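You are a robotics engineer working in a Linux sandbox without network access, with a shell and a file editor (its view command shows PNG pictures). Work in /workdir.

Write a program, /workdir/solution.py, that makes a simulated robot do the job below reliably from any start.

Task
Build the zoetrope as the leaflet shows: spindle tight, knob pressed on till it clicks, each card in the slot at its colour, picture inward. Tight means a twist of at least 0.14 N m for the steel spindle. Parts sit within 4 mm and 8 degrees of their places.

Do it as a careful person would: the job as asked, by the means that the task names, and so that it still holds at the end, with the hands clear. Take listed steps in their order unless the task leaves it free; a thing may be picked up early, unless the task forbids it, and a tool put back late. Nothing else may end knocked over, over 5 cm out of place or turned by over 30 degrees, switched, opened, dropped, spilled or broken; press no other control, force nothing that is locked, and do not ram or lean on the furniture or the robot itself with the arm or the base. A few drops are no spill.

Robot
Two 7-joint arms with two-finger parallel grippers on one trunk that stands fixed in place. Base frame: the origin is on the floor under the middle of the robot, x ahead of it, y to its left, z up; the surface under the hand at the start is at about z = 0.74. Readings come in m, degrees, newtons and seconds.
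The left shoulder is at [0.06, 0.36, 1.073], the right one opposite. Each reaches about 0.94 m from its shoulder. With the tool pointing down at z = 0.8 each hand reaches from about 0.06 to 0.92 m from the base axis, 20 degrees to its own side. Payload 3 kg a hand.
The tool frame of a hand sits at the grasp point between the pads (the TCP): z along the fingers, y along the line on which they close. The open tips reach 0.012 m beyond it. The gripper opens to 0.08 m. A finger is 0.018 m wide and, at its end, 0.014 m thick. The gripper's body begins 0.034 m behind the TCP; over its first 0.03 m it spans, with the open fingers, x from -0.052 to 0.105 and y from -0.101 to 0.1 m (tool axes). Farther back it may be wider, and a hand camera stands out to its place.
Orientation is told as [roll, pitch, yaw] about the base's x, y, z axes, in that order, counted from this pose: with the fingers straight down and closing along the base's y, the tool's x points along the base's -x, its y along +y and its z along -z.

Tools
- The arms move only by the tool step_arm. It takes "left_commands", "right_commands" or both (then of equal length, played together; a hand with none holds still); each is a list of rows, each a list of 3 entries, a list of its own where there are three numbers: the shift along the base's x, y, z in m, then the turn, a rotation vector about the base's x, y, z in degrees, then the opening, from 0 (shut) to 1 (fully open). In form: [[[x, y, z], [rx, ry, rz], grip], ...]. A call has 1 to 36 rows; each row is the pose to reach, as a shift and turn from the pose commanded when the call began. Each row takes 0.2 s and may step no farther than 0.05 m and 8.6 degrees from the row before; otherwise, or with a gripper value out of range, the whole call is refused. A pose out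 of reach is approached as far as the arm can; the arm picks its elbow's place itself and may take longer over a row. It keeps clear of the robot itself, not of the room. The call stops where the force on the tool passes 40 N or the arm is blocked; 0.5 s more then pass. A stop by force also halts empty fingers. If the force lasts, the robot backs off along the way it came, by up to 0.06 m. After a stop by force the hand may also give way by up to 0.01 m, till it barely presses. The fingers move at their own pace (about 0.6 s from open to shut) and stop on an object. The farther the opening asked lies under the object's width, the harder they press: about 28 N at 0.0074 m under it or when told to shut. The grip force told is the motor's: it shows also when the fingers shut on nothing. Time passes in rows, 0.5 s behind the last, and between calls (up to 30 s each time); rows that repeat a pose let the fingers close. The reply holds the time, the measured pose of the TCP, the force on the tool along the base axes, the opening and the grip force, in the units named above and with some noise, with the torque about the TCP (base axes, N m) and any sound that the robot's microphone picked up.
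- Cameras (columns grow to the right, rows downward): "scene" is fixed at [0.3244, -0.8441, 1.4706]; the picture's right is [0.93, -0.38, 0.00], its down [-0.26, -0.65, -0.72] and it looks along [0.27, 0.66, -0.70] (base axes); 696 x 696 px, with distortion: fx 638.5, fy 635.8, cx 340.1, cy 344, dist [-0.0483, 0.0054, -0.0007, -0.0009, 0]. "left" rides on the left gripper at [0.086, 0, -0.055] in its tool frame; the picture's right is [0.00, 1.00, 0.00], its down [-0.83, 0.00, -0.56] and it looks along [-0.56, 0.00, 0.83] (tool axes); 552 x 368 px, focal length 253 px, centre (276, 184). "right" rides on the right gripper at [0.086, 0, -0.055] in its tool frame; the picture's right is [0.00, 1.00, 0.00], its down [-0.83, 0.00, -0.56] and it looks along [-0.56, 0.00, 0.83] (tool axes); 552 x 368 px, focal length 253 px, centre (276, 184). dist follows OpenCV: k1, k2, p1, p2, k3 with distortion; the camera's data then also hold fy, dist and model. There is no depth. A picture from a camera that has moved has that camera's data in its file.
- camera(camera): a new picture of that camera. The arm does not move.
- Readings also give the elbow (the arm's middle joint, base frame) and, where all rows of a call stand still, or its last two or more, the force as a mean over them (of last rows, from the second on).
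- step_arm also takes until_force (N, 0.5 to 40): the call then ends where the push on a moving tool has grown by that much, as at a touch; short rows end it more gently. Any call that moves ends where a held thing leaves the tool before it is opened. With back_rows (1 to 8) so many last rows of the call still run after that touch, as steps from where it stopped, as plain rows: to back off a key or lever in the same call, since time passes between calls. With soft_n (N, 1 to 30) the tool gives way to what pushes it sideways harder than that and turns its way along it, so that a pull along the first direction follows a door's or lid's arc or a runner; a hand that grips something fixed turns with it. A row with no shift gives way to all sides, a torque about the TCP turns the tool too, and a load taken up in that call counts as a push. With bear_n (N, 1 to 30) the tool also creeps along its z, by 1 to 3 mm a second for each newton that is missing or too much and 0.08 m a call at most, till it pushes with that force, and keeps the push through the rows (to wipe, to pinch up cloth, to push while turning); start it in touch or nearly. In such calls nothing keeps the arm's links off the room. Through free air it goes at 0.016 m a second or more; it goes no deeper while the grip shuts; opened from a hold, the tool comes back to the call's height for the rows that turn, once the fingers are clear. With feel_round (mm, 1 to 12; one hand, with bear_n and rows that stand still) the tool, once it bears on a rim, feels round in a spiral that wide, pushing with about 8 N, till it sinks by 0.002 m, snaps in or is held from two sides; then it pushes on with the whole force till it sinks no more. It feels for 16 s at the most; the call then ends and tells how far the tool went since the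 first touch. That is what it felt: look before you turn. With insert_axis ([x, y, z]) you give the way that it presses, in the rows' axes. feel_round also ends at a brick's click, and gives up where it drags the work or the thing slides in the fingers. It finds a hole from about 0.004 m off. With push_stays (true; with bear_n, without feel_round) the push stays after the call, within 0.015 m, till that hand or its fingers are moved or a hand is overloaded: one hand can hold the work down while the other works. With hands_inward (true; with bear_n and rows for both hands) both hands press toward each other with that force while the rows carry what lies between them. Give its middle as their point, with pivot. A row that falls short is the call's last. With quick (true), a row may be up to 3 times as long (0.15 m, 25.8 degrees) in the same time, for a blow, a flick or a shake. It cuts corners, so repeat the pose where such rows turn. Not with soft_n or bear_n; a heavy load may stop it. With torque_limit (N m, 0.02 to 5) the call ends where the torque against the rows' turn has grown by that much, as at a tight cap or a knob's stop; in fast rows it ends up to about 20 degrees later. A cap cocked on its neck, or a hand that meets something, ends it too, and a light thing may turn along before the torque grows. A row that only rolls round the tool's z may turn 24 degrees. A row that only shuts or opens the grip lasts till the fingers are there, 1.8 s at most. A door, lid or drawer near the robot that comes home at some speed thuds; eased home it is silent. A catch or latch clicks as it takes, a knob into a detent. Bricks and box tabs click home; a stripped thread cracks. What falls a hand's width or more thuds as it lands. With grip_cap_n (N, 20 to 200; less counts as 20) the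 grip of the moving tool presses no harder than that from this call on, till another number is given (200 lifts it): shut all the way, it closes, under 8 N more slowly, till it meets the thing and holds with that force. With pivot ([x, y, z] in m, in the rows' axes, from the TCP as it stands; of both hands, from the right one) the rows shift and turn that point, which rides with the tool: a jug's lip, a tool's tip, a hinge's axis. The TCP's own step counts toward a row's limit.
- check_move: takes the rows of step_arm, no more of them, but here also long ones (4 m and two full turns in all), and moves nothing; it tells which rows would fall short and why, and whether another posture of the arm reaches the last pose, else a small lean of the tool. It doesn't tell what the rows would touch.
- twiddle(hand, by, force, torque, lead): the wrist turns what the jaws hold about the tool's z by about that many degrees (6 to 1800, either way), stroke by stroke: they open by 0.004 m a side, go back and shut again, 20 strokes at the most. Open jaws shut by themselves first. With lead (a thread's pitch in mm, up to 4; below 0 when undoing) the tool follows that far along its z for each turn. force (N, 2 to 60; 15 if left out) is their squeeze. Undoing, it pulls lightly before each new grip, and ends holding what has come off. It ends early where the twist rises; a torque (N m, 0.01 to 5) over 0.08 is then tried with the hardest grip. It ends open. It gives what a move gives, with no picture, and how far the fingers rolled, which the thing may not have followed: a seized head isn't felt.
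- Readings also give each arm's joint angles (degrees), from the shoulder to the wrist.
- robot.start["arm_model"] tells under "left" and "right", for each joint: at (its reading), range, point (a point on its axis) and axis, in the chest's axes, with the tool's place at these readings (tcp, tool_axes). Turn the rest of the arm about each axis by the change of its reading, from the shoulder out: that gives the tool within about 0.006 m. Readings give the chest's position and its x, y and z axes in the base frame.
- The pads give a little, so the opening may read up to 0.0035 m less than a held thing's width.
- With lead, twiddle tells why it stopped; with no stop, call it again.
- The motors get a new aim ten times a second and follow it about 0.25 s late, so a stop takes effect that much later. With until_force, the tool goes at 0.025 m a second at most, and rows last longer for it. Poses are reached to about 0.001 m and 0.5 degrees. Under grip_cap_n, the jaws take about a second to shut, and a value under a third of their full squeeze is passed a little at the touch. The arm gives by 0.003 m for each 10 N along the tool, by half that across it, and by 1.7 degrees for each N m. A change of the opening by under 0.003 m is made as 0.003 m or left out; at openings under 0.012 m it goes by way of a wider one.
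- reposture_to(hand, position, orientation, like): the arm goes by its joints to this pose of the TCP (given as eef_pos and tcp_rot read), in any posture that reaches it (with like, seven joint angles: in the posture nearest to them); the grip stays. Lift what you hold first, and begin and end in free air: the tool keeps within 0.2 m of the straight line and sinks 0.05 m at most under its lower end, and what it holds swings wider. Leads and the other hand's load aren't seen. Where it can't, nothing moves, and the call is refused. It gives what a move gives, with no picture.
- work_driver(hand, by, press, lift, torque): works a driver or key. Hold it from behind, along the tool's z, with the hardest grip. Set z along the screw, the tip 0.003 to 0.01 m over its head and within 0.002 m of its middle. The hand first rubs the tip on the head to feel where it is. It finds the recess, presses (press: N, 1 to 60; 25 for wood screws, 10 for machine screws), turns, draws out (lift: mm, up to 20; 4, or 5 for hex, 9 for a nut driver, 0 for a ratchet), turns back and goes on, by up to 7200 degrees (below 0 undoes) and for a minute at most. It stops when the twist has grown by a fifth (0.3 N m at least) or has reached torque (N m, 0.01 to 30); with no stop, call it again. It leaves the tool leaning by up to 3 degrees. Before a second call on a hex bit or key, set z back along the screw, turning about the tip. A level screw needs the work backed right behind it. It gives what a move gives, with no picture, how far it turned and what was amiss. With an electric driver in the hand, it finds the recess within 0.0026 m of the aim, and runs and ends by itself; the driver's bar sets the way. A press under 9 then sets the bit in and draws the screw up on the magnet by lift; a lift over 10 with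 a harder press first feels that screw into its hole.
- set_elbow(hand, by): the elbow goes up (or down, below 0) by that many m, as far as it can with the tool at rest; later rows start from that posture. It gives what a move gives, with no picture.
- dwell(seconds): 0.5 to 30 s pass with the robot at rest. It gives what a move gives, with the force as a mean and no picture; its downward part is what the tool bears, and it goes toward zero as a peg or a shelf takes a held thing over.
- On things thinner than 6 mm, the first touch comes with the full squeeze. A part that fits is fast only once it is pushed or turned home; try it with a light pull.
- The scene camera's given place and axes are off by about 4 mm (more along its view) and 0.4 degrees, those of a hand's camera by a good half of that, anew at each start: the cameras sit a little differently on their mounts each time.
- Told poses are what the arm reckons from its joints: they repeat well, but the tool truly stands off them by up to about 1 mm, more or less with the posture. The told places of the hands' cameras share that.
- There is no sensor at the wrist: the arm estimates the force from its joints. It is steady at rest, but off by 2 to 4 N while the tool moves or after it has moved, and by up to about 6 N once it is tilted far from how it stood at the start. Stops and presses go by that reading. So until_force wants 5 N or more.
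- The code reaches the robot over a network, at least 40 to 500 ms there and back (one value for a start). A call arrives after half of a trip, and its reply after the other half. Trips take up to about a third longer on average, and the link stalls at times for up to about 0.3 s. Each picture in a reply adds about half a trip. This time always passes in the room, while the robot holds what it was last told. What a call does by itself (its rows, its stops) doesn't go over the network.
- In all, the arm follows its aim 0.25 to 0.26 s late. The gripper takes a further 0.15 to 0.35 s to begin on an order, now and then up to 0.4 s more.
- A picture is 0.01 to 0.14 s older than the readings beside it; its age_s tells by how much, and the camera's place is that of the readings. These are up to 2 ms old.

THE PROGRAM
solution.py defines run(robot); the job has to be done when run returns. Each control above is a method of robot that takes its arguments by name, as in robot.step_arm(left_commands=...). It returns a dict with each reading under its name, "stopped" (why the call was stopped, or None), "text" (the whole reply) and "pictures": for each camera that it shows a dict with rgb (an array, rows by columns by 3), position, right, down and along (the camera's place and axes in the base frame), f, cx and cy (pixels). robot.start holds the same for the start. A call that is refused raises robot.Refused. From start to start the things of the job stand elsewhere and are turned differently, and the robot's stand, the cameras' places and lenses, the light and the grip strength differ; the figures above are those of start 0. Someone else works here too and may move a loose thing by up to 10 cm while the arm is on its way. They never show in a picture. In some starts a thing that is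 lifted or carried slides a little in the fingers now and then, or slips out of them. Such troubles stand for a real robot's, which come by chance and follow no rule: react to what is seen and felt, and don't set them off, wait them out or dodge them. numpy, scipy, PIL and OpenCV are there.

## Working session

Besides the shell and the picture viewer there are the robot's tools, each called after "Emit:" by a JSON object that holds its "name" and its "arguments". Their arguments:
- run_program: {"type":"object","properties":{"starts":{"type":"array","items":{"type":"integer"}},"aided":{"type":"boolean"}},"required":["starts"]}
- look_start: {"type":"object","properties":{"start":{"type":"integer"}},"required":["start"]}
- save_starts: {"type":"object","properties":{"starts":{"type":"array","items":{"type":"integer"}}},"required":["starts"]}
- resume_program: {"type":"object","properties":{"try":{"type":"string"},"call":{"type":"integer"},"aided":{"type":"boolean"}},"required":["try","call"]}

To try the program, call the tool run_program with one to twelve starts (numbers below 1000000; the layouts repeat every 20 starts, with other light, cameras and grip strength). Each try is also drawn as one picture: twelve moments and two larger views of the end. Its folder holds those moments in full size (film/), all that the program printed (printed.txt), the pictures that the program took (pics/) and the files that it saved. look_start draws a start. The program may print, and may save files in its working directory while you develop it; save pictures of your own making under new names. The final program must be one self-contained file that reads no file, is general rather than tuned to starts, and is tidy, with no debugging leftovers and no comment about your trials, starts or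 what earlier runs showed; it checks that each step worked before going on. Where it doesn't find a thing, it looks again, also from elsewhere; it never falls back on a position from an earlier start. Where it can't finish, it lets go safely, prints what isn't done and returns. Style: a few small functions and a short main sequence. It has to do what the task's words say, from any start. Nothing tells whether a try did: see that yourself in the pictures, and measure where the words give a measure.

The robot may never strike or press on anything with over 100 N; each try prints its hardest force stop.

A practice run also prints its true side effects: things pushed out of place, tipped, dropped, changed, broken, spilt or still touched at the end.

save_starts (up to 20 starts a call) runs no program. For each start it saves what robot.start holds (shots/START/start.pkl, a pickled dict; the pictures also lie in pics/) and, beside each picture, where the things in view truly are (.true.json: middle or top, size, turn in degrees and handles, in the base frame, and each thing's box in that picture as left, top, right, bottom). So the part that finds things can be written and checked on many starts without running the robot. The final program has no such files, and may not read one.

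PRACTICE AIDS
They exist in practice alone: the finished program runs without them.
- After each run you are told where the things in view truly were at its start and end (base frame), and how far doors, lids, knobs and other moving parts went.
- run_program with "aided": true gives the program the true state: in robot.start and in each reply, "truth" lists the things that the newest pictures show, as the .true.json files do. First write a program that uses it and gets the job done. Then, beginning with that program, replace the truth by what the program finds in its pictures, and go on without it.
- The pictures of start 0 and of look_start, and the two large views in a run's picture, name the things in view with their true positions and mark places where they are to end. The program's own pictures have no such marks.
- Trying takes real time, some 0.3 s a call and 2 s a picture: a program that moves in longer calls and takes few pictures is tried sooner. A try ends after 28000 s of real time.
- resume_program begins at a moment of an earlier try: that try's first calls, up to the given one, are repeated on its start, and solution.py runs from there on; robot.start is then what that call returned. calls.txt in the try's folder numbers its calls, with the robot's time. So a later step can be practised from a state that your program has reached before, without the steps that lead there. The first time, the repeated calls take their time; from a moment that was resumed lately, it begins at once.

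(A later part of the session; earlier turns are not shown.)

```bash
cd /workdir; ls; wc -l sol/*; cat sol/00_head.py sol/10_arm.py
```

```text
__pycache__
dev
pics
runs
shots
sol
sol_ctx5
sol_ctx6
solution.py
start0
v
   33 sol/00_head.py
  171 sol/10_arm.py
   63 sol/20_view.py
  208 sol/30_shapes.py
  220 sol/40_find.py
  195 sol/50_bench.py
  230 sol/60_hands.py
  242 sol/70_steps.py
   53 sol/90_main.py
 1415 total
"""Builds the zoetrope: spindle, brass ring, dish, knob, then the twelve cards.

Every part is found and measured with the hands' cameras, by fitting its outline to the pictures.
Lengths are in metres and angles in degrees; a tool's orientation is (yaw, pitch, roll).
"""
from collections import namedtuple
from contextlib import suppress
from copy import copy

import cv2
import numpy as np
from scipy.optimize import least_squares, linear_sum_assignment
from scipy.spatial.transform import Rotation

UP = np.array([0.0, 0.0, 1.0])
TABLE, BOARD, RACK_TOP = 0.74, 0.758, 0.83  # heights of the table, the boards and the racked cards
SEATS = {"spindle": 0.781, "ring": 0.793, "dish": 0.798, "knob": 0.838, "card": 0.887}  # origins' heights when built
SPINDLE_TIP, THREAD, PITCH, SLOT_RING = 0.84, 0.0085, 0.00125, 0.079
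COLOURS = {  # in the leaflet's order, which is the dots' order clockwise; as L, a, b
    "red": (48, 59, 34), "orange": (64, 33, 57), "yellow": (82, -5, 73), "green": (51, -42, 30),
    "teal": (55, -29, -10), "blue": (40, 18, -53), "purple": (43, 39, -43), "pink": (74, 36, -5),
    "brown": (38, 15, 23), "grey": (61, -1, -3), "white": (89, 0, 0), "black": (23, 0, -2)}
TONES = np.array(list(COLOURS.values()), float)
PICTURE = 19  # the least difference in hue between a card and its picture
FEED = 105  # the heading, from the dish's middle, of the slot that is being filled
LANE = 0.39  # the x of the free lane along the table's front
CAMERA = np.array([0.0856, 0.0, -0.0546])  # in the tool frame
SIGHT = np.array([-0.5619, 0.0, 0.8272])
FINGER = [(0.0005, 0.0105), (0.014, 0.0105), (0.017, -0.008), (0.028, -0.028), (0.028, -0.045), (0.0005, -0.045)]


class Mishap(Exception):
    """A step did not go as it should; it may be tried again."""


def frame(yaw, pitch=0.0, roll=0.0):
    """Tool axes (columns) for the given angles; a pitch over 0 raises the camera's side."""
    turn = Rotation.from_euler("ZYX", [yaw, pitch, roll], degrees=True)
    return turn.as_matrix() @ np.diag([-1.0, 1.0, -1.0])


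def heading(vector):
    return np.degrees(np.arctan2(vector[1], vector[0]))


def wrapped(angle, middle=0.0):
    return middle + (angle - middle + 180) % 360 - 180


class Arm:
    """One arm: tracks its commanded pose, its camera's mount and what it holds."""

    def __init__(self, robot, side):
        self.robot, self.side, self.queue = robot, side, []
        self.sign = 1 if side == "right" else -1
        self.shoulder = np.array([0.06, -0.36 * self.sign, 1.073])
        self.mount, self.shifts = np.zeros(6), []
        self.held, self.looks, self.grip_width, self.clicked = None, None, 0.0, False
        self.read(robot.start)
        self.pos, self.rot, self.gap = self.tcp, self.axes, self.width
        self.ang = np.array(robot.start[side + "_tcp_rot"][::-1], float)

    def read(self, reply):
        get = lambda name: np.array(reply[f"{self.side}_{name}"], float)
        self.reply, self.width = reply, float(get("width"))
        self.tcp, self.axes = get("eef_pos"), frame(*get("tcp_rot")[::-1])
        self.force, self.torque, self.joints = get("contact_force"), get("ft_torque"), get("joint angles")
        self.clicked |= any("heard" in line and "snap" in line for line in reply.get("text", "").splitlines())

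    def easy_yaw(self, pos):
        """The yaw at which the wrist is in the middle of its range; it turns 160 degrees either way."""
        return heading(pos - self.shoulder) + 45 * self.sign

    def spare(self, pos, ang=(0.0,)):
        """How much farther than to this pose the arm could stretch."""
        along = frame(*ang)[:, 2]
        wrist = pos - 0.207 * along - self.shoulder
        return 0.719 - np.hypot(np.linalg.norm(np.cross(wrist, along)) - 0.088, wrist @ along)

    def plan(self, pos=None, ang=None, gap=None, step=0.045, turn=8.3, hold=0):
        """Queue a straight leg that speeds up and slows down over two rows."""
        pos0, ang0, gap0 = self.queue[-1] if self.queue else (self.pos, self.ang, self.gap)
        pos = pos0 if pos is None else np.array(pos, float)
        ang = ang0 if ang is None else np.r_[ang, 0.0, 0.0][:3]
        gap = gap0 if gap is None else gap
        length = max(np.linalg.norm(pos - pos0) / step, np.linalg.norm(ang - ang0) / turn)
        for count in range(1, 999):
            share = np.minimum(np.minimum(np.arange(count), np.arange(count)[::-1]) + 1.0, 3.0)
            if length * share.max() <= share.sum():
                break
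        for s in np.r_[np.cumsum(share) / share.sum(), np.ones(hold)]:
            self.queue.append((pos0 + s * (pos - pos0), ang0 + s * (ang - ang0), gap))
        return self

    def play(self, **options):
        """Send the queued rows. Tells whether they ended at a touch; any other stop is a mishap."""
        queue, self.queue = self.queue, []
        while queue:
            count = 1
            while count < min(36, len(queue)) and np.linalg.norm(queue[count][1] - self.ang) < 175:
                count += 1
            part, queue, start = queue[:count], queue[count:], self.pos
            rows = [[list(pos - self.pos),
                     list(Rotation.from_matrix(frame(*ang) @ self.rot.T).as_rotvec(degrees=True)),
                     float(np.clip(gap / 0.08, 0, 1))] for pos, ang, gap in part]
            self.read(self.robot.step_arm(**{self.side + "_commands": rows}, **options))
            self.pos, self.ang, self.gap = part[-1]
            self.rot, stopped = frame(*self.ang), self.reply["stopped"]
            if stopped and "row's line" in stopped:
                way = unit(self.pos - start)
                self.pos = start + way * (way @ (self.tcp - start))
                return True
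            if stopped or any(key.startswith(self.side + " hand out of reach") for key in self.reply):
                short = np.linalg.norm(self.pos - self.tcp) > 0.004 or np.linalg.norm(self.rot - self.axes) > 0.07
                self.halt([ang for _, ang, _ in part])
                if (stopped or short) and "feel_round" not in options:
                    raise Mishap(f"the {self.side} arm " + (stopped or "does not reach"))
        return False

    def halt(self, guesses):
        """After a stop the commanded pose is the measured one; its angles are near one of the guesses."""
        miss = lambda ang: (frame(*ang) - self.axes).ravel()
        near = min(guesses, key=lambda ang: np.linalg.norm(miss(ang)))
        self.pos, self.rot, self.ang = self.tcp, self.axes, least_squares(miss, near).x

    def move(self, pos=None, ang=None, gap=None, step=0.045, turn=8.3, hold=0, **options):
        return self.plan(pos, ang, gap, step, turn, hold).play(**options)

    def resync(self):
        """In free air the commanded pose is the measured one, but for the motors' small error."""
        miss, twist = self.tcp - self.pos, Rotation.from_matrix(self.axes @ self.rot.T).as_rotvec()
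        self.pos = self.pos + miss * (1.0 if np.linalg.norm(miss) > 0.0013 else 0.3)
        self.rot = Rotation.from_rotvec(twist * (1.0 if np.linalg.norm(twist) > 0.018 else 0.3)).as_matrix() @ self.rot

    def free(self, pos=None, ang=None, gap=None, step=0.045, turn=8.3):
        """A straight move that ends in free air."""
        self.move(pos, ang, gap, step, turn, hold=1)
        self.resync()

    def swing(self, pos, ang):
        """Go by the joints to a pose high over the table, in the arm's natural posture."""
        bearing, ang = heading(pos - self.shoulder), np.r_[ang, 0.0, 0.0][:3]
        like = [bearing * self.sign, 20, 0, 120, 0, 50, (bearing - ang[0]) * self.sign]
        self.read(self.robot.reposture_to(hand=self.side, position=list(pos), orientation=list(ang[::-1]), like=like))
        self.pos, self.rot, self.ang = self.tcp, self.axes, ang
        if self.reply["stopped"]:
            roll, pitch, yaw = self.reply[self.side + "_tcp_rot"]
            self.halt([[wrapped(yaw, heading(self.tcp - self.shoulder) - self.joints[6] * self.sign), pitch, roll]])
            raise Mishap(f"the {self.side} arm " + self.reply["stopped"])

    def unwind(self, twist=80):
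        """Bring the arm back to its natural posture if its upper part has twisted out of it."""
        if abs(self.joints[2]) > twist:
            self.free([*self.pos[:2], max(self.pos[2], 1.03)])
            with suppress(self.robot.Refused):
                self.swing(self.pos, self.ang)

    def go(self, pos, ang, gap=None, over=0.92):
        """Travel: up to a safe height, across and down."""
        ang = np.r_[ang, 0.0, 0.0][:3]
        if np.linalg.norm((pos - self.pos)[:2]) > 0.015 or np.linalg.norm(ang - self.ang) > 15:
            self.unwind()
            if self.pos[2] < over - 0.005:
                self.plan([*self.pos[:2], over])
            if pos[2] < over - 0.005:
                self.plan([*pos[:2], over], ang, gap)
        self.free(pos, ang, gap)

    def circle(self, middle, turn):
        """Go slowly round an upright axis, the tool turning along."""
        for angle in np.r_[np.linspace(0, turn, int(abs(turn) / 3) + 2), turn]:
            self.queue.append((middle + turned(angle) @ (self.pos - middle), self.ang + [angle, 0, 0], self.gap))
        self.play()

    def touch(self, pos, force=6.0):
        """Move slowly and straight till the tool meets something; tells whether it did."""
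        return self.move(pos, step=0.005, until_force=force)

    def jaws(self, gap, **options):
        self.move(gap=gap, **options)

    def park(self):
        self.free([*self.pos[:2], max(self.pos[2], 0.99)])
        self.swing(np.array([0.38, -0.38 * self.sign, 0.99]), [0])

    def look(self):
        return View(self, self.robot.camera(camera=self.side)["pictures"][self.side])

    def look_at(self, point, yaw, pitch, distance):
        """Aim the camera at a point, more aslant if the arm does not reach otherwise."""
        place = lambda: point - frame(yaw, pitch) @ (CAMERA + distance * SIGHT)
        while pitch > -20 and self.spare(place(), (yaw, pitch)) < 0.015:
            pitch -= 5
        self.go(place(), (yaw, pitch), over=0.86)
        return self.look()

    def in_tool(self, part):
        """A part's pose in the tool frame, centred between the pads."""
        return Part(part.shape, (part.pos - self.tcp) @ self.axes * [1, 0, 1], self.axes.T @ part.rot, part.score)

    def carried(self, part=None):
        """The held part, or another pose in the tool frame, in the base frame."""
        part = part or self.held
        return Part(part.shape, self.tcp + self.axes @ part.pos, self.axes @ part.rot)
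```

```bash
cd /workdir; grep -l "slide_card" -r /tmp/bash_jobs.*/ 2>/dev/null | head; ls /tmp/bash_jobs.*/ | tail -3; ls /tmp/bash_jobs.*/$(ls -t /tmp/bash_jobs.*/ | head -1)
```

```text
69bd3f0b508d
pid
stderr
stdout
waiter
```

```bash
cd /workdir; cat sol/20_view.py sol/30_shapes.py
```

```text
class View:
    """A picture of a hand's camera, with its pose and without the hand's own fingers."""

    def __init__(self, arm, picture):
        self.arm, self.focal = arm, picture["f"]
        self.middle = np.array([picture["cx"], picture["cy"]]) - 0.5
        arm.shifts.append(picture["position"] - arm.tcp - arm.axes @ CAMERA)
        self.told = np.array(picture["position"], float)
        self.axes = Rotation.from_matrix(np.array([picture[key] for key in ("right", "down", "along")]).T).as_matrix()
        self.lab = cv2.cvtColor(np.float32(picture["rgb"]) / 255, cv2.COLOR_RGB2Lab)
        self.clear, self.fields, self.mount = np.ones(self.lab.shape[:2], np.float32), {}, None
        fingers = [[[x, side * (arm.width / 2 + y), z] for x in (-0.009, 0.009) for y, z in FINGER] for side in (-1, 1)]
        self.clear = self.without(arm.tcp + np.array(fingers) @ arm.axes.T).clear

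    def without(self, bodies):
        """The picture with what some convex bodies hide left out."""
        view, clear = copy(self), self.clear.copy()
        for points in bodies:
            cv2.fillConvexPoly(clear, cv2.convexHull(np.int32(self.project(points).clip(-9999, 9999).round())), 0)
        view.clear, view.fields = cv2.erode(clear, np.ones((5, 5)), borderValue=0), {}
        return view

    @property
    def eye(self):
        """The camera's place, with its mount's error and its offset from the tool's readings taken out."""
        if self.mount is not self.arm.mount:
            self.mount = self.arm.mount
            self.place = self.told - np.mean(self.arm.shifts[:12], axis=0) + self.axes @ self.mount[:3]
            self.rot = self.axes @ Rotation.from_rotvec(self.mount[3:]).as_matrix()
        return self.place

    def project(self, points):
        local = (points - self.eye) @ self.rot
        return self.focal * local[..., :2] / np.maximum(local[..., 2:], 0.001) + self.middle

    def normals(self, points, tangents):
        """Unit normals, in the picture, of the curves through the points."""
        along = self.project(points + 0.0001 * tangents) - self.project(points)
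        return unit(along[..., ::-1] * [1, -1])

    def grain(self, blur):
        """The direction of the edge at each pixel, as a double angle, as long as it is distinct."""
        if blur not in self.fields:
            smooth = cv2.GaussianBlur(self.lab, (0, 0), blur)
            dy, dx = np.gradient(smooth, axis=(0, 1))
            xx, yy, xy = (dx * dx).sum(2), (dy * dy).sum(2), (dx * dy).sum(2)
            weight = self.clear / (xx + yy + 3 * np.median(xx + yy) + 0.5 / blur ** 2)
            self.fields[blur] = np.dstack([(xx - yy) * weight, 2 * xy * weight])
        return self.fields[blur]


def unit(vectors):
    return vectors / np.maximum(np.linalg.norm(vectors, axis=-1, keepdims=True), 1e-12)


def sample(image, pixels):
    """Values of an image at an array of pixel places; zero outside it."""
    flat = np.float32(pixels).reshape(-1, 2)
    rows = np.resize(flat, (len(flat) // 1024 + 1, 1024, 2))
    values = cv2.remap(image, rows, None, cv2.INTER_LINEAR).reshape(rows.shape[0] * 1024, -1)
    return values[:len(flat)].reshape(pixels.shape[:-1] + image.shape[2:])


def circle(radius, height, middle=(0.0, 0.0)):
    """Points and tangents of a level circle."""
    angle = np.linspace(0, 2 * np.pi, int(np.clip(radius * 3000, 8, 96)), endpoint=False)
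    cos, sin = np.cos(angle), np.sin(angle)
    return np.c_[middle[0] + radius * cos, middle[1] + radius * sin, height + 0 * cos, -sin, cos, 0 * cos]


def line(start, end):
    """Points and tangents of a straight edge."""
    start, end = np.array(start, float), np.array(end, float)
    count = int(np.linalg.norm(end - start) / 0.002) + 1
    share = (np.arange(count)[:, None] + 0.5) / count
    return np.c_[start + share * (end - start), np.tile(unit(end - start), (count, 1))]


def slot_side(index):
    """From the dish's middle toward the dot and slot of a colour, in the dish's frame."""
    angle = np.radians(-30.0 * index)
    return np.array([np.cos(angle), np.sin(angle), 0.0])


class Turned:
    """A turned part: its profile as (radius, height) in mm from the bottom up, and further rims."""

    def __init__(self, name, width, profile, rims=()):
        self.name, self.width = name, width
        self.profile, self.rims = np.array(profile) / 1000, np.array(rims) / 1000
        self.radius = self.profile[:, 0].max()

    def outline(self, eye):
        """The edges that show from the eye, in the part's own frame."""
        radius, height = self.profile.T
        faces = unit(np.diff(self.profile, axis=0)[:, ::-1] * [1, -1])
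        reach, side = np.hypot(*eye[:2]), np.arctan2(eye[1], eye[0])
        edges = [circle(*rim) for rim in self.rims]
        for k in range(1, len(radius) - 1):
            rim = circle(radius[k], height[k])
            sight = np.c_[rim[:, :2] @ eye[:2] / radius[k] - radius[k], eye[2] - rim[:, 2]]
            sharp = faces[k - 1] @ faces[k] < 0.6
            edges.append(rim[sharp | ((sight @ faces[k - 1] > 0) != (sight @ faces[k] > 0))])
        for k in np.flatnonzero(faces[:, 0] > 0.01):
            cos = (radius[k] - faces[k, 1] / faces[k, 0] * (eye[2] - height[k])) / (reach + 1e-9)
            for angle in side + np.arccos(cos) * np.array([-1, 1]) if abs(cos) < 1 else ():
                edges.append(line(*[[r * np.cos(angle), r * np.sin(angle), z] for r, z in self.profile[k:k + 2]]))
        edges = np.vstack(edges)
        ray = edges[:, None, :3] + unit(eye - edges[:, :3])[:, None] * np.geomspace(0.001, 0.13, 40)[:, None]
        wall = np.interp(ray[..., 2], height + 1e-7 * np.arange(len(height)), radius)
        return edges[(np.hypot(ray[..., 0], ray[..., 1]) > wall - 0.0003).all(1)]

    def hull(self):
        """Points all over the part."""
        sides = np.vstack([line([*a, 0], [*b, 0]) for a, b in zip(self.profile, self.profile[1:])])
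        return np.vstack([circle(r, z)[::2, :3] for r, z in sides[::2, :2]])


class Dish:
    """The dish, told by its twelve dots and the top of its hub; its origin is under its middle."""
    name, width, radius = "dish", 0.03, 0.088

    def outline(self, eye):
        return np.vstack([circle(0.01, 0.0055, 0.056 * slot_side(k)) for k in range(12)] + [circle(0.015, 0.0295)])

    def hull(self):
        return np.vstack([circle(r, z)[:, :3] for r, z in [(0.088, 0.018), (0.076, 0.018), (0.015, 0.03)]])


class Card:
    """A card: its origin is in its top edge, y runs along that edge and the picture faces -x."""
    name, width, radius = "card", 0.002, 0.018

    def outline(self, eye):
        face = 0.001 * np.sign(eye[0])
        edges = [line([x, -0.018, 0], [x, 0.018, 0]) for x in (-face, face)]
        for y in (-0.018, 0.018):
            shown = (-face, face) if eye[1] / y > 1 else (face,)
            edges += [line([x, y, -0.07], [x, y, 0]) for x in shown] + [line([-face, y, 0], [face, y, 0])]
        return np.vstack(edges)

    def hull(self):
        return self.outline(np.array([-1.0, 0.0, 0.0]))[::2, :3]


class Rack:
    """The cards' rack: a board with twelve slots. Its origin is amid them, and the pictures face -x."""
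    name, radius = "rack", 0.2
    slots = np.array([[x, y, 0.0] for x in (-0.099, -0.033, 0.033, 0.099) for y in (-0.072, 0.0, 0.072)])
    corners = np.array([[-0.1425, -0.125, 0], [0.1585, -0.125, 0], [0.1585, 0.125, 0], [-0.1425, 0.125, 0]])

    def outline(self, eye):
        edges = [line(slot + [x, -0.018, 0], slot + [x, 0.018, 0]) for slot in self.slots for x in (-0.0014, 0.0014)]
        for start, end in zip(self.corners, np.roll(self.corners, -1, 0)):
            levels = (0, TABLE - BOARD) if np.cross(end - start, eye - start)[2] < 0 else (0,)
            edges += [line(start + level * UP, end + level * UP) for level in levels]
        return np.vstack(edges)[::4]

    def hull(self):
        return area(self.corners[:2, 0], self.corners[1:3, 1], 0, 0.003)


class Polygon:
    """A flat outline."""

    def __init__(self, corners):
        self.corners = np.array(corners)
        self.edges = np.vstack([line(start, end) for start, end in zip(corners, np.roll(corners, -1, 0))])[::2]

    def outline(self, eye):
        return self.edges


FOOT = Turned("foot", 0.04, [(0, 4.5), (65, 4.5), (65, 12), (20, 24.4), (20, 34), (0, 34)], [(4.1, 34)])
SPINDLE = Turned("spindle", 0.008, [(0, -16.5), (3.9, -16.5), (3.9, -6.3), (14.1, -6.3), (14.1, 6.3), (3.9, 6.3),
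                                    (3.9, 58.4), (0, 58.4)])
RING = Turned("ring", 0.024, [(0, -5), (11, -5), (12, -4), (12, 4), (11, 5), (0, 5)],
              [(4.5, -5), (4.5, 5), (11, -5), (11, 5)])
KNOB = Turned("knob", 0.024, [(0, -9), (9.4, -9), (11.8, -5.7), (11.8, 2.7), (9.6, 7.6), (0, 7.6)],
              [(4.2, -9), (9.4, -9)])
DISH, CARD, RACK = Dish(), Card(), Rack()
FALLEN = Polygon([[0, -0.018, -0.042], [0, 0.018, -0.042], [0, 0.018, 0.042], [0, -0.018, 0.042]])  # a card, any way up
SIDES = [Polygon(FALLEN.corners[[k - 1, k]]) for k in range(4)]
TABLE_EDGE = Polygon([[-0.07, 0, 0], [0.07, 0, 0]])


class Part:
    """A shape at a pose, with how well the pictures bear it out (0 to 1)."""

    def __init__(self, shape, pos, rot=np.eye(3), score=0.0):
        self.shape, self.pos, self.rot, self.score = shape, np.array(pos, float), rot, score
        self.axis = rot[:, 2]

    def at(self, local):
        return self.pos + np.asarray(local) @ self.rot.T

    def outline(self, view):
        edges = self.shape.outline((view.eye - self.pos) @ self.rot)
        return self.at(edges[:, :3]), edges[:, 3:] @ self.rot.T


def grid(span, step):
    steps = np.arange(-round(span / step), round(span / step) + 1) * step
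    return np.stack(np.meshgrid(steps, steps, [0.0], indexing="ij"), -1).reshape(-1, 3)


def scan(part, views, shifts, blur=1.5):
    """The part at that one of the shifts where the pictures' edges agree best with its outline."""
    total, seen, count = np.zeros(len(shifts)), 1e-6, 0
    for view in views:
        points, tangents = part.outline(view)
        nx, ny = view.normals(points, tangents).T
        lengths = np.linalg.norm(np.cross(tangents, unit(points - view.eye)), axis=1)
        pixels = view.project(points + shifts[:, None])
        total += (sample(view.grain(blur), pixels) * np.c_[nx * nx - ny * ny, 2 * nx * ny]).sum(2) @ lengths
        seen += sample(view.clear, pixels) @ lengths
        count = max(count, lengths.sum())
    scores = total / (seen + 0.25 * count)
    return Part(part.shape, part.pos + shifts[scores.argmax()], part.rot, scores.max())


def nearest_edges(view, points, tangents, reach):
    """For outline points: the picture's best edge across each, its normal and its weight."""
    pixels, normals = view.project(points), view.normals(points, tangents)
    steps = np.arange(-reach - 1.5, reach + 1.6, 0.5)
    across = pixels[:, None] + steps[:, None] * normals[:, None]
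    tones = sum(sample(view.lab, across + side * normals[:, None, ::-1] * [1, -1]) for side in (-1, 0, 1)) / 3
    slope = np.linalg.norm(tones[:, 4:] - tones[:, :-4], axis=2)
    tops = (slope[:, 1:-1] >= slope[:, :-2]) & (slope[:, 1:-1] > slope[:, 2:])
    merit = tops * np.sqrt(slope[:, 1:-1]) * np.exp(-(steps[3:-3] / reach) ** 2)
    pick = merit.argmax(1) + 1
    low, top, high = (slope[np.arange(len(pick)), pick + k] for k in (-1, 0, 1))
    offset = steps[pick + 2] + np.clip(0.25 * (high - low) / np.maximum(2 * top - low - high, 1e-6), -1, 1)
    weight = (merit.max(1) > 0) * np.minimum(top / 12, 1) * (sample(view.clear, pixels) > 0.99)
    return pixels + offset[:, None] * normals, normals, weight


def fit(part, views, spread, axes=np.eye(3), calibrate=None, reaches=(6, 4, 3, 2, 2)):
    """Bring the part's outline onto the edges in the pictures.

    spread tells how far it may shift and turn along the axes; with calibrate, that arm's camera
    mount is fitted too.
    """
    spread = np.r_[spread[:3], np.radians(spread[3:]), [0.003] * 3, [0.008] * 3]
    free = np.flatnonzero(spread[:12 if calibrate else 6])

    def posed(values):
        change = np.zeros(12)
        change[free] = values * spread[free]
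        if calibrate:
            calibrate.mount = change[6:]
        turn = Rotation.from_rotvec(axes @ change[3:6]).as_matrix()
        return Part(part.shape, part.pos + axes @ change[:3], turn @ part.rot)

    def misses(values):
        moved = posed(values)
        rows = [((view.project(moved.at(local)) - pixels) * normals).sum(1) * weight
                for view, local, pixels, normals, weight in matches]
        rows = np.concatenate(rows) / (0.25 * reach)
        return np.r_[np.sign(rows) * np.sqrt(np.log1p(rows ** 2)), values]

    values = np.zeros(len(free))
    for reach in reaches:
        now, matches = posed(values), []
        for view in views:
            points, tangents = now.outline(view)
            matches.append((view, (points - now.pos) @ now.rot, *nearest_edges(view, points, tangents, reach)))
        values = least_squares(misses, values, method="lm", xtol=1e-4, ftol=1e-4).x
    return scan(posed(values), views, grid(0, 1), blur=1.0)
```

```bash
cd /workdir; cat sol/40_find.py sol/50_bench.py
```

```text
def turned(yaw, tilt=0.0):
    """A part's axes: its own axis tilted from the vertical toward the heading yaw."""
    return Rotation.from_euler("ZY", [yaw, tilt], degrees=True).as_matrix()


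def area(xs, ys, height, step):
    return np.stack(np.meshgrid(np.arange(*xs, step), np.arange(*ys, step), [height]), -1).reshape(-1, 3)


def apart(a, b):
    """Distance on the level."""
    return np.linalg.norm((a - b)[..., :2], axis=-1)


def blurred(image, sigma):
    return cv2.GaussianBlur(np.float32(image), (0, 0), sigma)


def redness(view, sigma=2):
    return blurred(view.lab[..., 1] / (view.lab[..., 0] + 20), sigma)


def yellowness(view, sigma=2):
    return blurred((view.lab[..., 2] - 0.5 * abs(view.lab[..., 1])) / (view.lab[..., 0] + 20), sigma)


def glitter(view):
    """High where edges of all directions meet on something small and colourless."""
    grain = view.grain(1.0)
    mixed = blurred(np.linalg.norm(grain, axis=2), 5) - np.linalg.norm(blurred(grain, 5), axis=2)
    mixed *= blurred(np.hypot(view.lab[..., 1], view.lab[..., 2]) < 16, 4)
    return mixed - blurred(mixed, 25)


def from_above(views, measure, points, rank=0.5):
    """A measure of the pictures at points in space, at that rank among the views that see each."""
    values = []
    for view in views:
        pixels = view.project(points)
        values.append(np.where(sample(view.clear, pixels) > 0.99, sample(measure(view), pixels), np.inf))
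    values = np.sort(values, axis=0)
    chosen = np.int32(np.maximum(np.isfinite(values).sum(0) - 1, 0) * rank)
    return np.nan_to_num(np.take_along_axis(values, chosen[None], 0)[0], posinf=0.0)


def facing(views, point, count=3):
    """The nearest views that show a point; the nearest of all, if none does."""
    views = sorted(views, key=lambda view: np.linalg.norm(view.eye - point))
    seeing = [view for view in views if sample(view.clear, view.project(point + grid(0.01, 0.01))).mean() > 0.6]
    return seeing[:count] or views[:1]


def ranked(parts):
    return sorted(parts, key=lambda part: -part.score)


def standing(part):
    return abs(part.axis[2]) > 0.9


def refit(part, views):
    """Fit a part at rest, keeping what its rest settles."""
    if not standing(part):
        return fit(part, views, [0.004, 0.004, 0.0007, 8, 8, 8])
    if part.shape is CARD:
        return fit(part, views, [0.003, 0.003, 0, 0, 1.5, 2], part.rot)
    return fit(part, views, [0.004, 0.004, 0, 0, 0, 4 * (part.shape in (DISH, RACK))])


def follow(part, views, span=0.006):
    """The part as the pictures show it now, if it is within a span of where it was."""
    return refit(scan(part, views, grid(span, 0.001)), views)


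def rests(shape):
    """The ways a small part can come to rest: the height of its origin and its axes."""
    if shape is SPINDLE:
        lying = [(TABLE + 0.015, 101), (TABLE + 0.015, 78), (BOARD + 0.015, 101)]
        return [(BOARD + 0.007, turned(0))] + [(z, turned(yaw, tilt)) for z, tilt in lying for yaw in range(0, 360, 12)]
    flat = [(0.005, turned(0))] if shape is RING else [(0.009, turned(0)), (0.009, turned(0, 180))]
    on_edge = [(0.012, turned(yaw, 90)) for yaw in range(0, 180, 15)]
    return [(level + z, rot) for level in (TABLE, BOARD) for z, rot in flat + on_edge]


def spot_small(shape, views, points, others, count=6):
    """Finds of the spindle, ring or knob among the points and off the other parts, the best first."""
    values = from_above(views, {SPINDLE: glitter, RING: yellowness, KNOB: redness}[shape], points)
    for other in others:
        values[apart(points, other.pos) < other.shape.radius + 0.003 + abs(other.pos[2] - BOARD) / 2] = 0
    finds, highest = [], values.max()
    while len(finds) < count and values.max() > 0.4 * highest:
        spot, value = points[values.argmax()], values.max()
        values[apart(points, spot) < 0.02] = 0
        near = facing(views, spot)
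        trials = ranked(scan(Part(shape, [*spot[:2], z], rot), near, grid(0.012, 0.002), 2.0) for z, rot in rests(shape))
        finds.append(ranked(refit(trial, near) for trial in trials[:4])[0])
        if shape is not SPINDLE:
            finds[-1].score *= min(1.0, value / 0.5) ** 2
    return ranked(finds)


def spot_foot(views, points):
    red = from_above(views, lambda view: redness(view, 12), points)
    foot = Part(FOOT, [*points[red.argmax()][:2], TABLE])
    views = facing(views, foot.pos)
    return follow(scan(foot, views, grid(0.051, 0.003), 2.5), views, 0.003)


def spot_dish(views, points, level):
    """The dish on a level: the place and turn at which its ring of dots shows their colours."""
    ring = np.array([0.056 * slot_side(k / 6) for k in range(72)])
    places = np.c_[points[:, :2], np.full(len(points), level + 0.0055)][:, None] + ring
    tones, weights = 0.0, 1e-6
    for view in views:
        pixels = view.project(places)
        clear = sample(view.clear, pixels)[..., None]
        tones, weights = tones + clear * sample(view.lab, pixels), weights + clear
    tones = (tones / weights)[:, (np.arange(72)[:, None] + 6 * np.arange(12)) % 72]
    tones -= tones.mean(2, keepdims=True)
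    match = np.einsum("pykc,kc->py", tones, TONES - TONES.mean(0)) / (np.sqrt((tones ** 2).sum((2, 3))) + 50)
    place, turn = np.unravel_index(match.argmax(), match.shape)
    dish = Part(DISH, [*points[place][:2], level], turned(-5.0 * turn))
    return follow(dish, facing(views, dish.pos))


def spot_wood(views, points):
    """The points that lie on the wooden boards."""
    values = from_above(views, lambda view: yellowness(view, 0.7), points, rank=0.0)
    return points[values > np.percentile(values, [30, 95]).mean()]


def spot_rack(views, near):
    trials = ranked(scan(Part(RACK, [*near, BOARD], turned(yaw)), views, grid(0.2, 0.008), 4.0)
                    for yaw in range(-40, 41, 4))
    return ranked(follow(trial, views) for trial in trials[:3])[0]


def racked(rack, index):
    """A card as it stands in a slot of the rack."""
    return Part(CARD, rack.at(RACK.slots[index]) + (RACK_TOP - BOARD) * UP, rack.rot)


def slot_of(dish, colour):
    """The card of a colour as it is to stand in the dish, its picture inward."""
    side = dish.rot @ slot_side(list(COLOURS).index(colour))
    return Part(CARD, np.r_[(dish.pos + SLOT_RING * side)[:2], SEATS["card"]], turned(heading(side)))


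def card_patch(card, view, top, bottom):
    """The tones of a card's face between two depths under its top edge."""
    across, down = np.meshgrid(np.linspace(-0.012, 0.012, 12), np.linspace(-top, -bottom, 8))
    return sample(view.lab, view.project(card.at(np.c_[0 * down.ravel(), across.ravel(), down.ravel()])))


def card_tone(card, views):
    """A card's colour, freed of the light on it by the white of its picture."""
    tones = []
    for view in facing(views, card.pos - 0.03 * UP):
        colour = np.median(card_patch(card, view, 0.01, 0.03), axis=0)
        white = np.percentile(card_patch(card, view, 0.044, 0.06)[:, 0], 75)
        tones.append((colour + [16, 0, 0]) * np.clip(102 / (white + 16), 0.8, 1.5) - [16, 0, 0])
    return np.median(tones, axis=0)


def picture(card, view):
    """How much the lower half of the face that is turned to the camera differs in hue; the back is plain."""
    plain = np.median(card_patch(card, view, 0.01, 0.03), axis=0)
    return np.linalg.norm((card_patch(card, view, 0.042, 0.064) - plain)[:, 1:], axis=1).max()


def name_cards(cards, views, colours):
    """Give each of the colours the key of the card that suits it."""
    tones = np.reshape([card_tone(card, views) for card in cards.values()], (-1, 1, 3))
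    cost = np.linalg.norm(tones - np.reshape([COLOURS[colour] for colour in colours], (-1, 3)), axis=2)
    return {colours[j]: list(cards)[i] for i, j in zip(*linear_sum_assignment(cost ** 2)) if cost[i, j] < 40}


def likeness(view, colour):
    """How well each pixel suits a card's colour, in light or shade (0 to 1)."""
    tones, wanted = blurred(view.lab, 1.5) + [16, 0, 0], np.add(COLOURS[colour], [16, 0, 0])
    hue = np.linalg.norm(tones[..., 1:] / tones[..., :1] - wanted[1:] / wanted[0], axis=2)
    shade = np.log(tones[..., 0] / wanted[0]) + 0.08
    return np.float32(np.exp(-(hue / (0.12 + 0.3 * np.hypot(*wanted[1:]) / wanted[0])) ** 2 - (shade / 0.4) ** 2))


def falls():
    """The ways a fallen card can rest: the height of its middle and its axes."""
    tilts = [(lean, 0) for lean in (35, 55, 72, 90)] + [(lean, side) for lean in (0, 17) for side in (-18, 0, 18)]
    tilts = [(level, *tilt) for level in (TABLE, BOARD, 0.804) for tilt in tilts] + [(TABLE, 30, 90), (TABLE, 60, 90)]
    for level, *tilt in tilts:
        for yaw in range(0, 360, 15):
            rot = Rotation.from_euler("ZYX", [yaw, *tilt], degrees=True).as_matrix()
            yield level + abs(rot[2]) @ [0.001, 0.018, 0.042], rot


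def spot_fallen(views, middle, colour, span):
    """The best find of a card within a span of a place, by its outline and by the colour of its plain ends."""
    maps = {view: np.dstack([likeness(view, colour) * view.clear, view.clear]) for view in views}
    ends, shifts = [[0, y, z] for y in (-0.01, 0.01) for z in (-0.035, 0.035)], grid(span, 0.006)
    fronts = lambda card: [view for view in views if abs(unit(view.eye - card.pos) @ card.rot[:, 0]) > 0.25]

    def suits(card, shifts=grid(0, 1)):
        values = [sample(maps[view], view.project(card.at(ends) + shifts[:, None])).mean(1) for view in fronts(card)]
        like, seen = sum(values, np.zeros((len(shifts), 2))).T
        return like / (seen + 0.3)

    trials = [Part(FALLEN, middle)]
    for height, rot in falls():
        card = Part(FALLEN, [*middle[:2], height], rot)
        near = shifts[suits(card, shifts) > 0.25]
        if len(near):
            trials.append(scan(card, fronts(card), near, 3.0))
            trials[-1].score *= np.sqrt(suits(trials[-1])[0])
    finds = [fit(card, views, [0.006] * 3 + [8] * 3, reaches=(8, 6, 4, 3, 2)) for card in ranked(trials)[:12]]
    for card in finds:  # one side may be hidden
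        sides = sorted(scan(Part(side, card.pos, card.rot), fronts(card), grid(0, 1), 1.0).score for side in SIDES)
        card.score = (sides[1] + np.mean(sides)) / 2 * np.sqrt(suits(card)[0])
    return ranked(finds)[0]


Grip = namedtuple("Grip", "pos ang gap width")
SURE = {FOOT: 0.45, SPINDLE: 0.33, RING: 0.35, KNOB: 0.35, DISH: 0.42, CARD: 0.4, RACK: 0.3}  # scores of things seen
HOLD = {FOOT: (0.036, 0.07), SPINDLE: (0.037, 0.026), RING: (0.0085, 0.036), KNOB: (0.009, 0.036),
        DISH: (0.022, 0.05), CARD: (-0.006, 0.022)}  # the TCP's height over an upright part's origin; the opening


class Bench:
    """The robot and what it knows of the table."""

    def __init__(self, robot):
        self.robot, self.left, self.right = robot, Arm(robot, "left"), Arm(robot, "right")
        self.arms = (self.left, self.right)
        self.foot = self.dish = self.rack = self.wood = None
        self.guesses, self.cards, self.built, self.searches = {}, {}, [], 0

    def other(self, arm):
        return self.left if arm is self.right else self.right

    def arm_for(self, point):
        """The arm on that side of the table, with the other one out of its way."""
        return self.use(self.right if point[1] < 0.13 else self.left)

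    def use(self, arm):
        idle = self.other(arm)
        if abs(idle.pos[1]) < 0.3 or idle.pos[0] > 0.42:
            idle.park()
        return arm

    def nearest(self):
        """The arm that is nearer to the work."""
        return min(self.arms, key=lambda arm: apart(arm.pos, self.foot.pos))

    def placed(self):
        """The cards that stand in the dish."""
        return [slot_of(self.dish, colour) for colour in COLOURS if colour in self.built]

    def obstacles(self, *but):
        """Points on everything that stands about, but for some shapes."""
        parts = [self.foot, self.dish, self.rack, *[finds[0] for finds in self.guesses.values() if finds]]
        parts = [part for part in parts if part.shape not in but] + self.placed()
        parts += [racked(self.rack, index) for index in self.cards.values()]
        return np.vstack([self.wood] + [part.at(part.shape.hull()) for part in parts])


def sweep(arm, xs, ys, attempt):
    """Pictures from a grid of places over the table, which differ from one attempt to the next."""
    views = []
    for row, y in enumerate(ys):
        for x in xs[::1 - 2 * (row % 2)]:
            arm.go(np.array([x + 0.02 * attempt, y + 0.04 * attempt, 0.99]), [15 * attempt * arm.sign], 0.0)
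            views.append(arm.look())
    return views


def survey_parts(bench, attempt=0):
    """Look over the table for the foot and for the parts that are still loose."""
    arm = bench.use(bench.right)
    views = sweep(arm, (0.44, 0.62), (-0.49, -0.27, -0.05), attempt)
    if "dish" in bench.built:
        bench.dish = spot_dish(views, area((0.44, 0.84), (-0.25, 0.25), 0, 0.005), SEATS["dish"])
    else:
        bench.foot = spot_foot(views, area((0.42, 0.88), (-0.3, 0.25), BOARD, 0.005))
        places = area((0.44, 0.86), (-0.64, 0.1), 0, 0.006)
        bench.dish = ranked(spot_dish(views, places, level) for level in (BOARD, TABLE))[0]
    if not arm.mount.any():
        fit(bench.dish, views, [0.004, 0.004, 0, 0, 0, 3], calibrate=arm)
    bench.wood = spot_wood(views, area((0.38, 0.9), (-0.66, 0.3), BOARD, 0.002))
    places = area((0.39, 0.82), (-0.62, 0.16), 0.76, 0.002)
    bench.guesses = {shape: spot_small(shape, views, places, [bench.foot, bench.dish])
                     for shape in (SPINDLE, RING, KNOB) if shape.name not in bench.built}


def survey_cards(bench):
    """Look over the rack and tell the cards that are still in it by their colours."""
    x, y = bench.rack.pos[:2] if bench.rack else (0.66, 0.32)
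    views = sweep(bench.use(bench.left), (x - 0.17, min(x - 0.01, 0.72)), (y + 0.08, y - 0.12), bench.searches % 3)
    rack, bench.searches = spot_rack(views, (x, y)), bench.searches + 1
    if rack.score < SURE[RACK]:
        raise Mishap("the rack is not to be seen")
    cards = [follow(racked(rack, k), facing(views, racked(rack, k).pos), 0.004) for k in range(12)]
    cards = {k: card for k, card in enumerate(cards) if card.score > SURE[CARD]}
    bench.rack, bench.cards = rack, name_cards(cards, views, [name for name in COLOURS if name not in bench.built])


def survey(bench):
    for attempt in range(3):
        survey_parts(bench, attempt)
        if bench.foot.score > SURE[FOOT] and bench.dish.score > SURE[DISH]:
            break
    else:
        raise Mishap("the foot or the dish is not to be seen")
    survey_cards(bench)


def inspect(bench, guess):
    """Look at a loose part from two sides. Returns what is found near there, and the pictures."""
    arm, middle = bench.arm_for(guess.pos), np.r_[guess.pos[:2], 0.765]
    arm.gap = 0.08
    yaw = heading(middle - arm.shoulder)
    views = [arm.look_at(middle, yaw + side, -10, 0.19) for side in (-35, 35)]
    if guess.shape is DISH:
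        finds = ranked(spot_dish(views, middle + grid(0.12, 0.005), level) for level in (BOARD, TABLE))
    else:
        finds = spot_small(guess.shape, views, middle + grid(0.12, 0.002), [bench.foot, bench.dish], 3)
    return finds[0] if finds else Part(guess.shape, middle), views


def locate(bench, shape):
    """Find a loose part and measure it from close by; search the table anew if it has gone."""
    for attempt in range(3):
        for guess in [bench.dish] if shape is DISH else bench.guesses[shape][:attempt + 1]:
            for _ in range(2):
                part, views = inspect(bench, guess)
                if part.score > SURE[shape] and apart(part.pos, guess.pos) < 0.025:
                    remember(bench, part)
                    return part, views
                guess = part if part.score > SURE[shape] else guess
        survey_parts(bench, attempt + 1)
    raise Mishap(f"the {shape.name} is not to be found")


def remember(bench, part):
    if part.shape is FOOT:
        bench.foot = part
    elif part.shape is DISH:
        bench.dish = part
    elif part.shape is not CARD:
        bench.guesses[part.shape] = [part]


def see_base(bench, view):
    """Measure where the work stands: by its foot, or by its dish once that is on. Tells whether it is seen."""
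    on = "dish" in bench.built
    cards = bench.placed() + [arm.carried() for arm in bench.arms if arm.held and arm.held.shape is CARD]
    sway = [[x, y, z] for y in (-0.018, 0.018) for x, z in ((-0.006, 0), (0.006, 0), (0, -0.075))]
    view = view.without([card.at(sway) for card in cards])
    base = follow(bench.dish if on else bench.foot, [view])
    if base.score < SURE[base.shape] or on and not dots_agree(base, view):
        places = bench.foot.pos + 0.02 * UP + grid(0.13, 0.004)
        base = spot_dish([view], places, SEATS["dish"]) if on else spot_foot([view], places)
    if base.score > SURE[base.shape]:
        bench.foot = Part(FOOT, [*base.pos[:2], TABLE])
        remember(bench, base)
    return base.score > SURE[base.shape]


def find_base(bench):
    """Look for the work with a free hand, from afar and from several sides, and then from close by."""
    arm = bench.use(bench.left if bench.right.held else bench.right)
    for side in (0, -40, 40):
        yaw = heading(bench.foot.pos - arm.shoulder) + side
        look = lambda distance: arm.look_at(bench.foot.pos + 0.04 * UP, yaw, 10, distance)
        if see_base(bench, look(0.33)) and see_base(bench, look(0.24)):
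            return
    raise Mishap("the work is not to be found")


def watch_base(bench, view):
    """Make sure by a picture that the work still stands where it did. Returns its axis."""
    old = bench.foot
    if not see_base(bench, view):
        find_base(bench)
        raise Mishap("the work was out of sight")
    if apart(bench.foot.pos, old.pos) > 0.004:
        raise Mishap("the work has moved")
    return bench.foot.pos * [1, 1, 0]


def dots_agree(dish, view):
    """Whether the dots show their colours where the dish's turn puts them."""
    pixels = view.project(dish.at([0.056 * slot_side(k) + 0.0055 * UP for k in range(12)]))
    seen = sample(view.clear, pixels) > 0.99
    misfit = lambda turn: np.median(np.linalg.norm((sample(view.lab, pixels) - np.roll(TONES, turn, 0))[seen, 1:], axis=1))
    return seen.sum() > 3 and min(range(12), key=misfit) == 0


def calibrate(bench, arm):
    """Fit the mount of an arm's camera to pictures of the foot from several sides and heights."""
    bench.use(arm)
    arm.gap, views = 0.08, []
    for shift, height, turn in [(-0.08, 0.9, -70), (0.08, 0.9, -70), (0, 0.83, -70), (0, 0.86, 20),
                                (0, 0.83, 110), (0, 0.92, 110)]:
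        yaw = arm.easy_yaw(bench.foot.pos) + turn * arm.sign
        arm.go(bench.foot.pos * [1, 1, 0] + [0, shift * arm.sign, height], [yaw], over=0.83 if views else 0.92)
        views.append(arm.look())
    before = arm.mount
    bench.foot = spot_foot(views[-2:], bench.foot.pos + 0.02 * UP + grid(0.13, 0.005))
    foot = fit(bench.foot, views, [0.01, 0.01, 0, 0, 0, 0], calibrate=arm, reaches=(12, 8, 5, 3, 2, 2))
    singles = [follow(foot, [view]) for view in views]
    if any(single.score < SURE[FOOT] or apart(single.pos, foot.pos) > 0.001 for single in singles):
        arm.mount = before
        raise Mishap("the pictures of the foot disagree")
    bench.foot = foot
```

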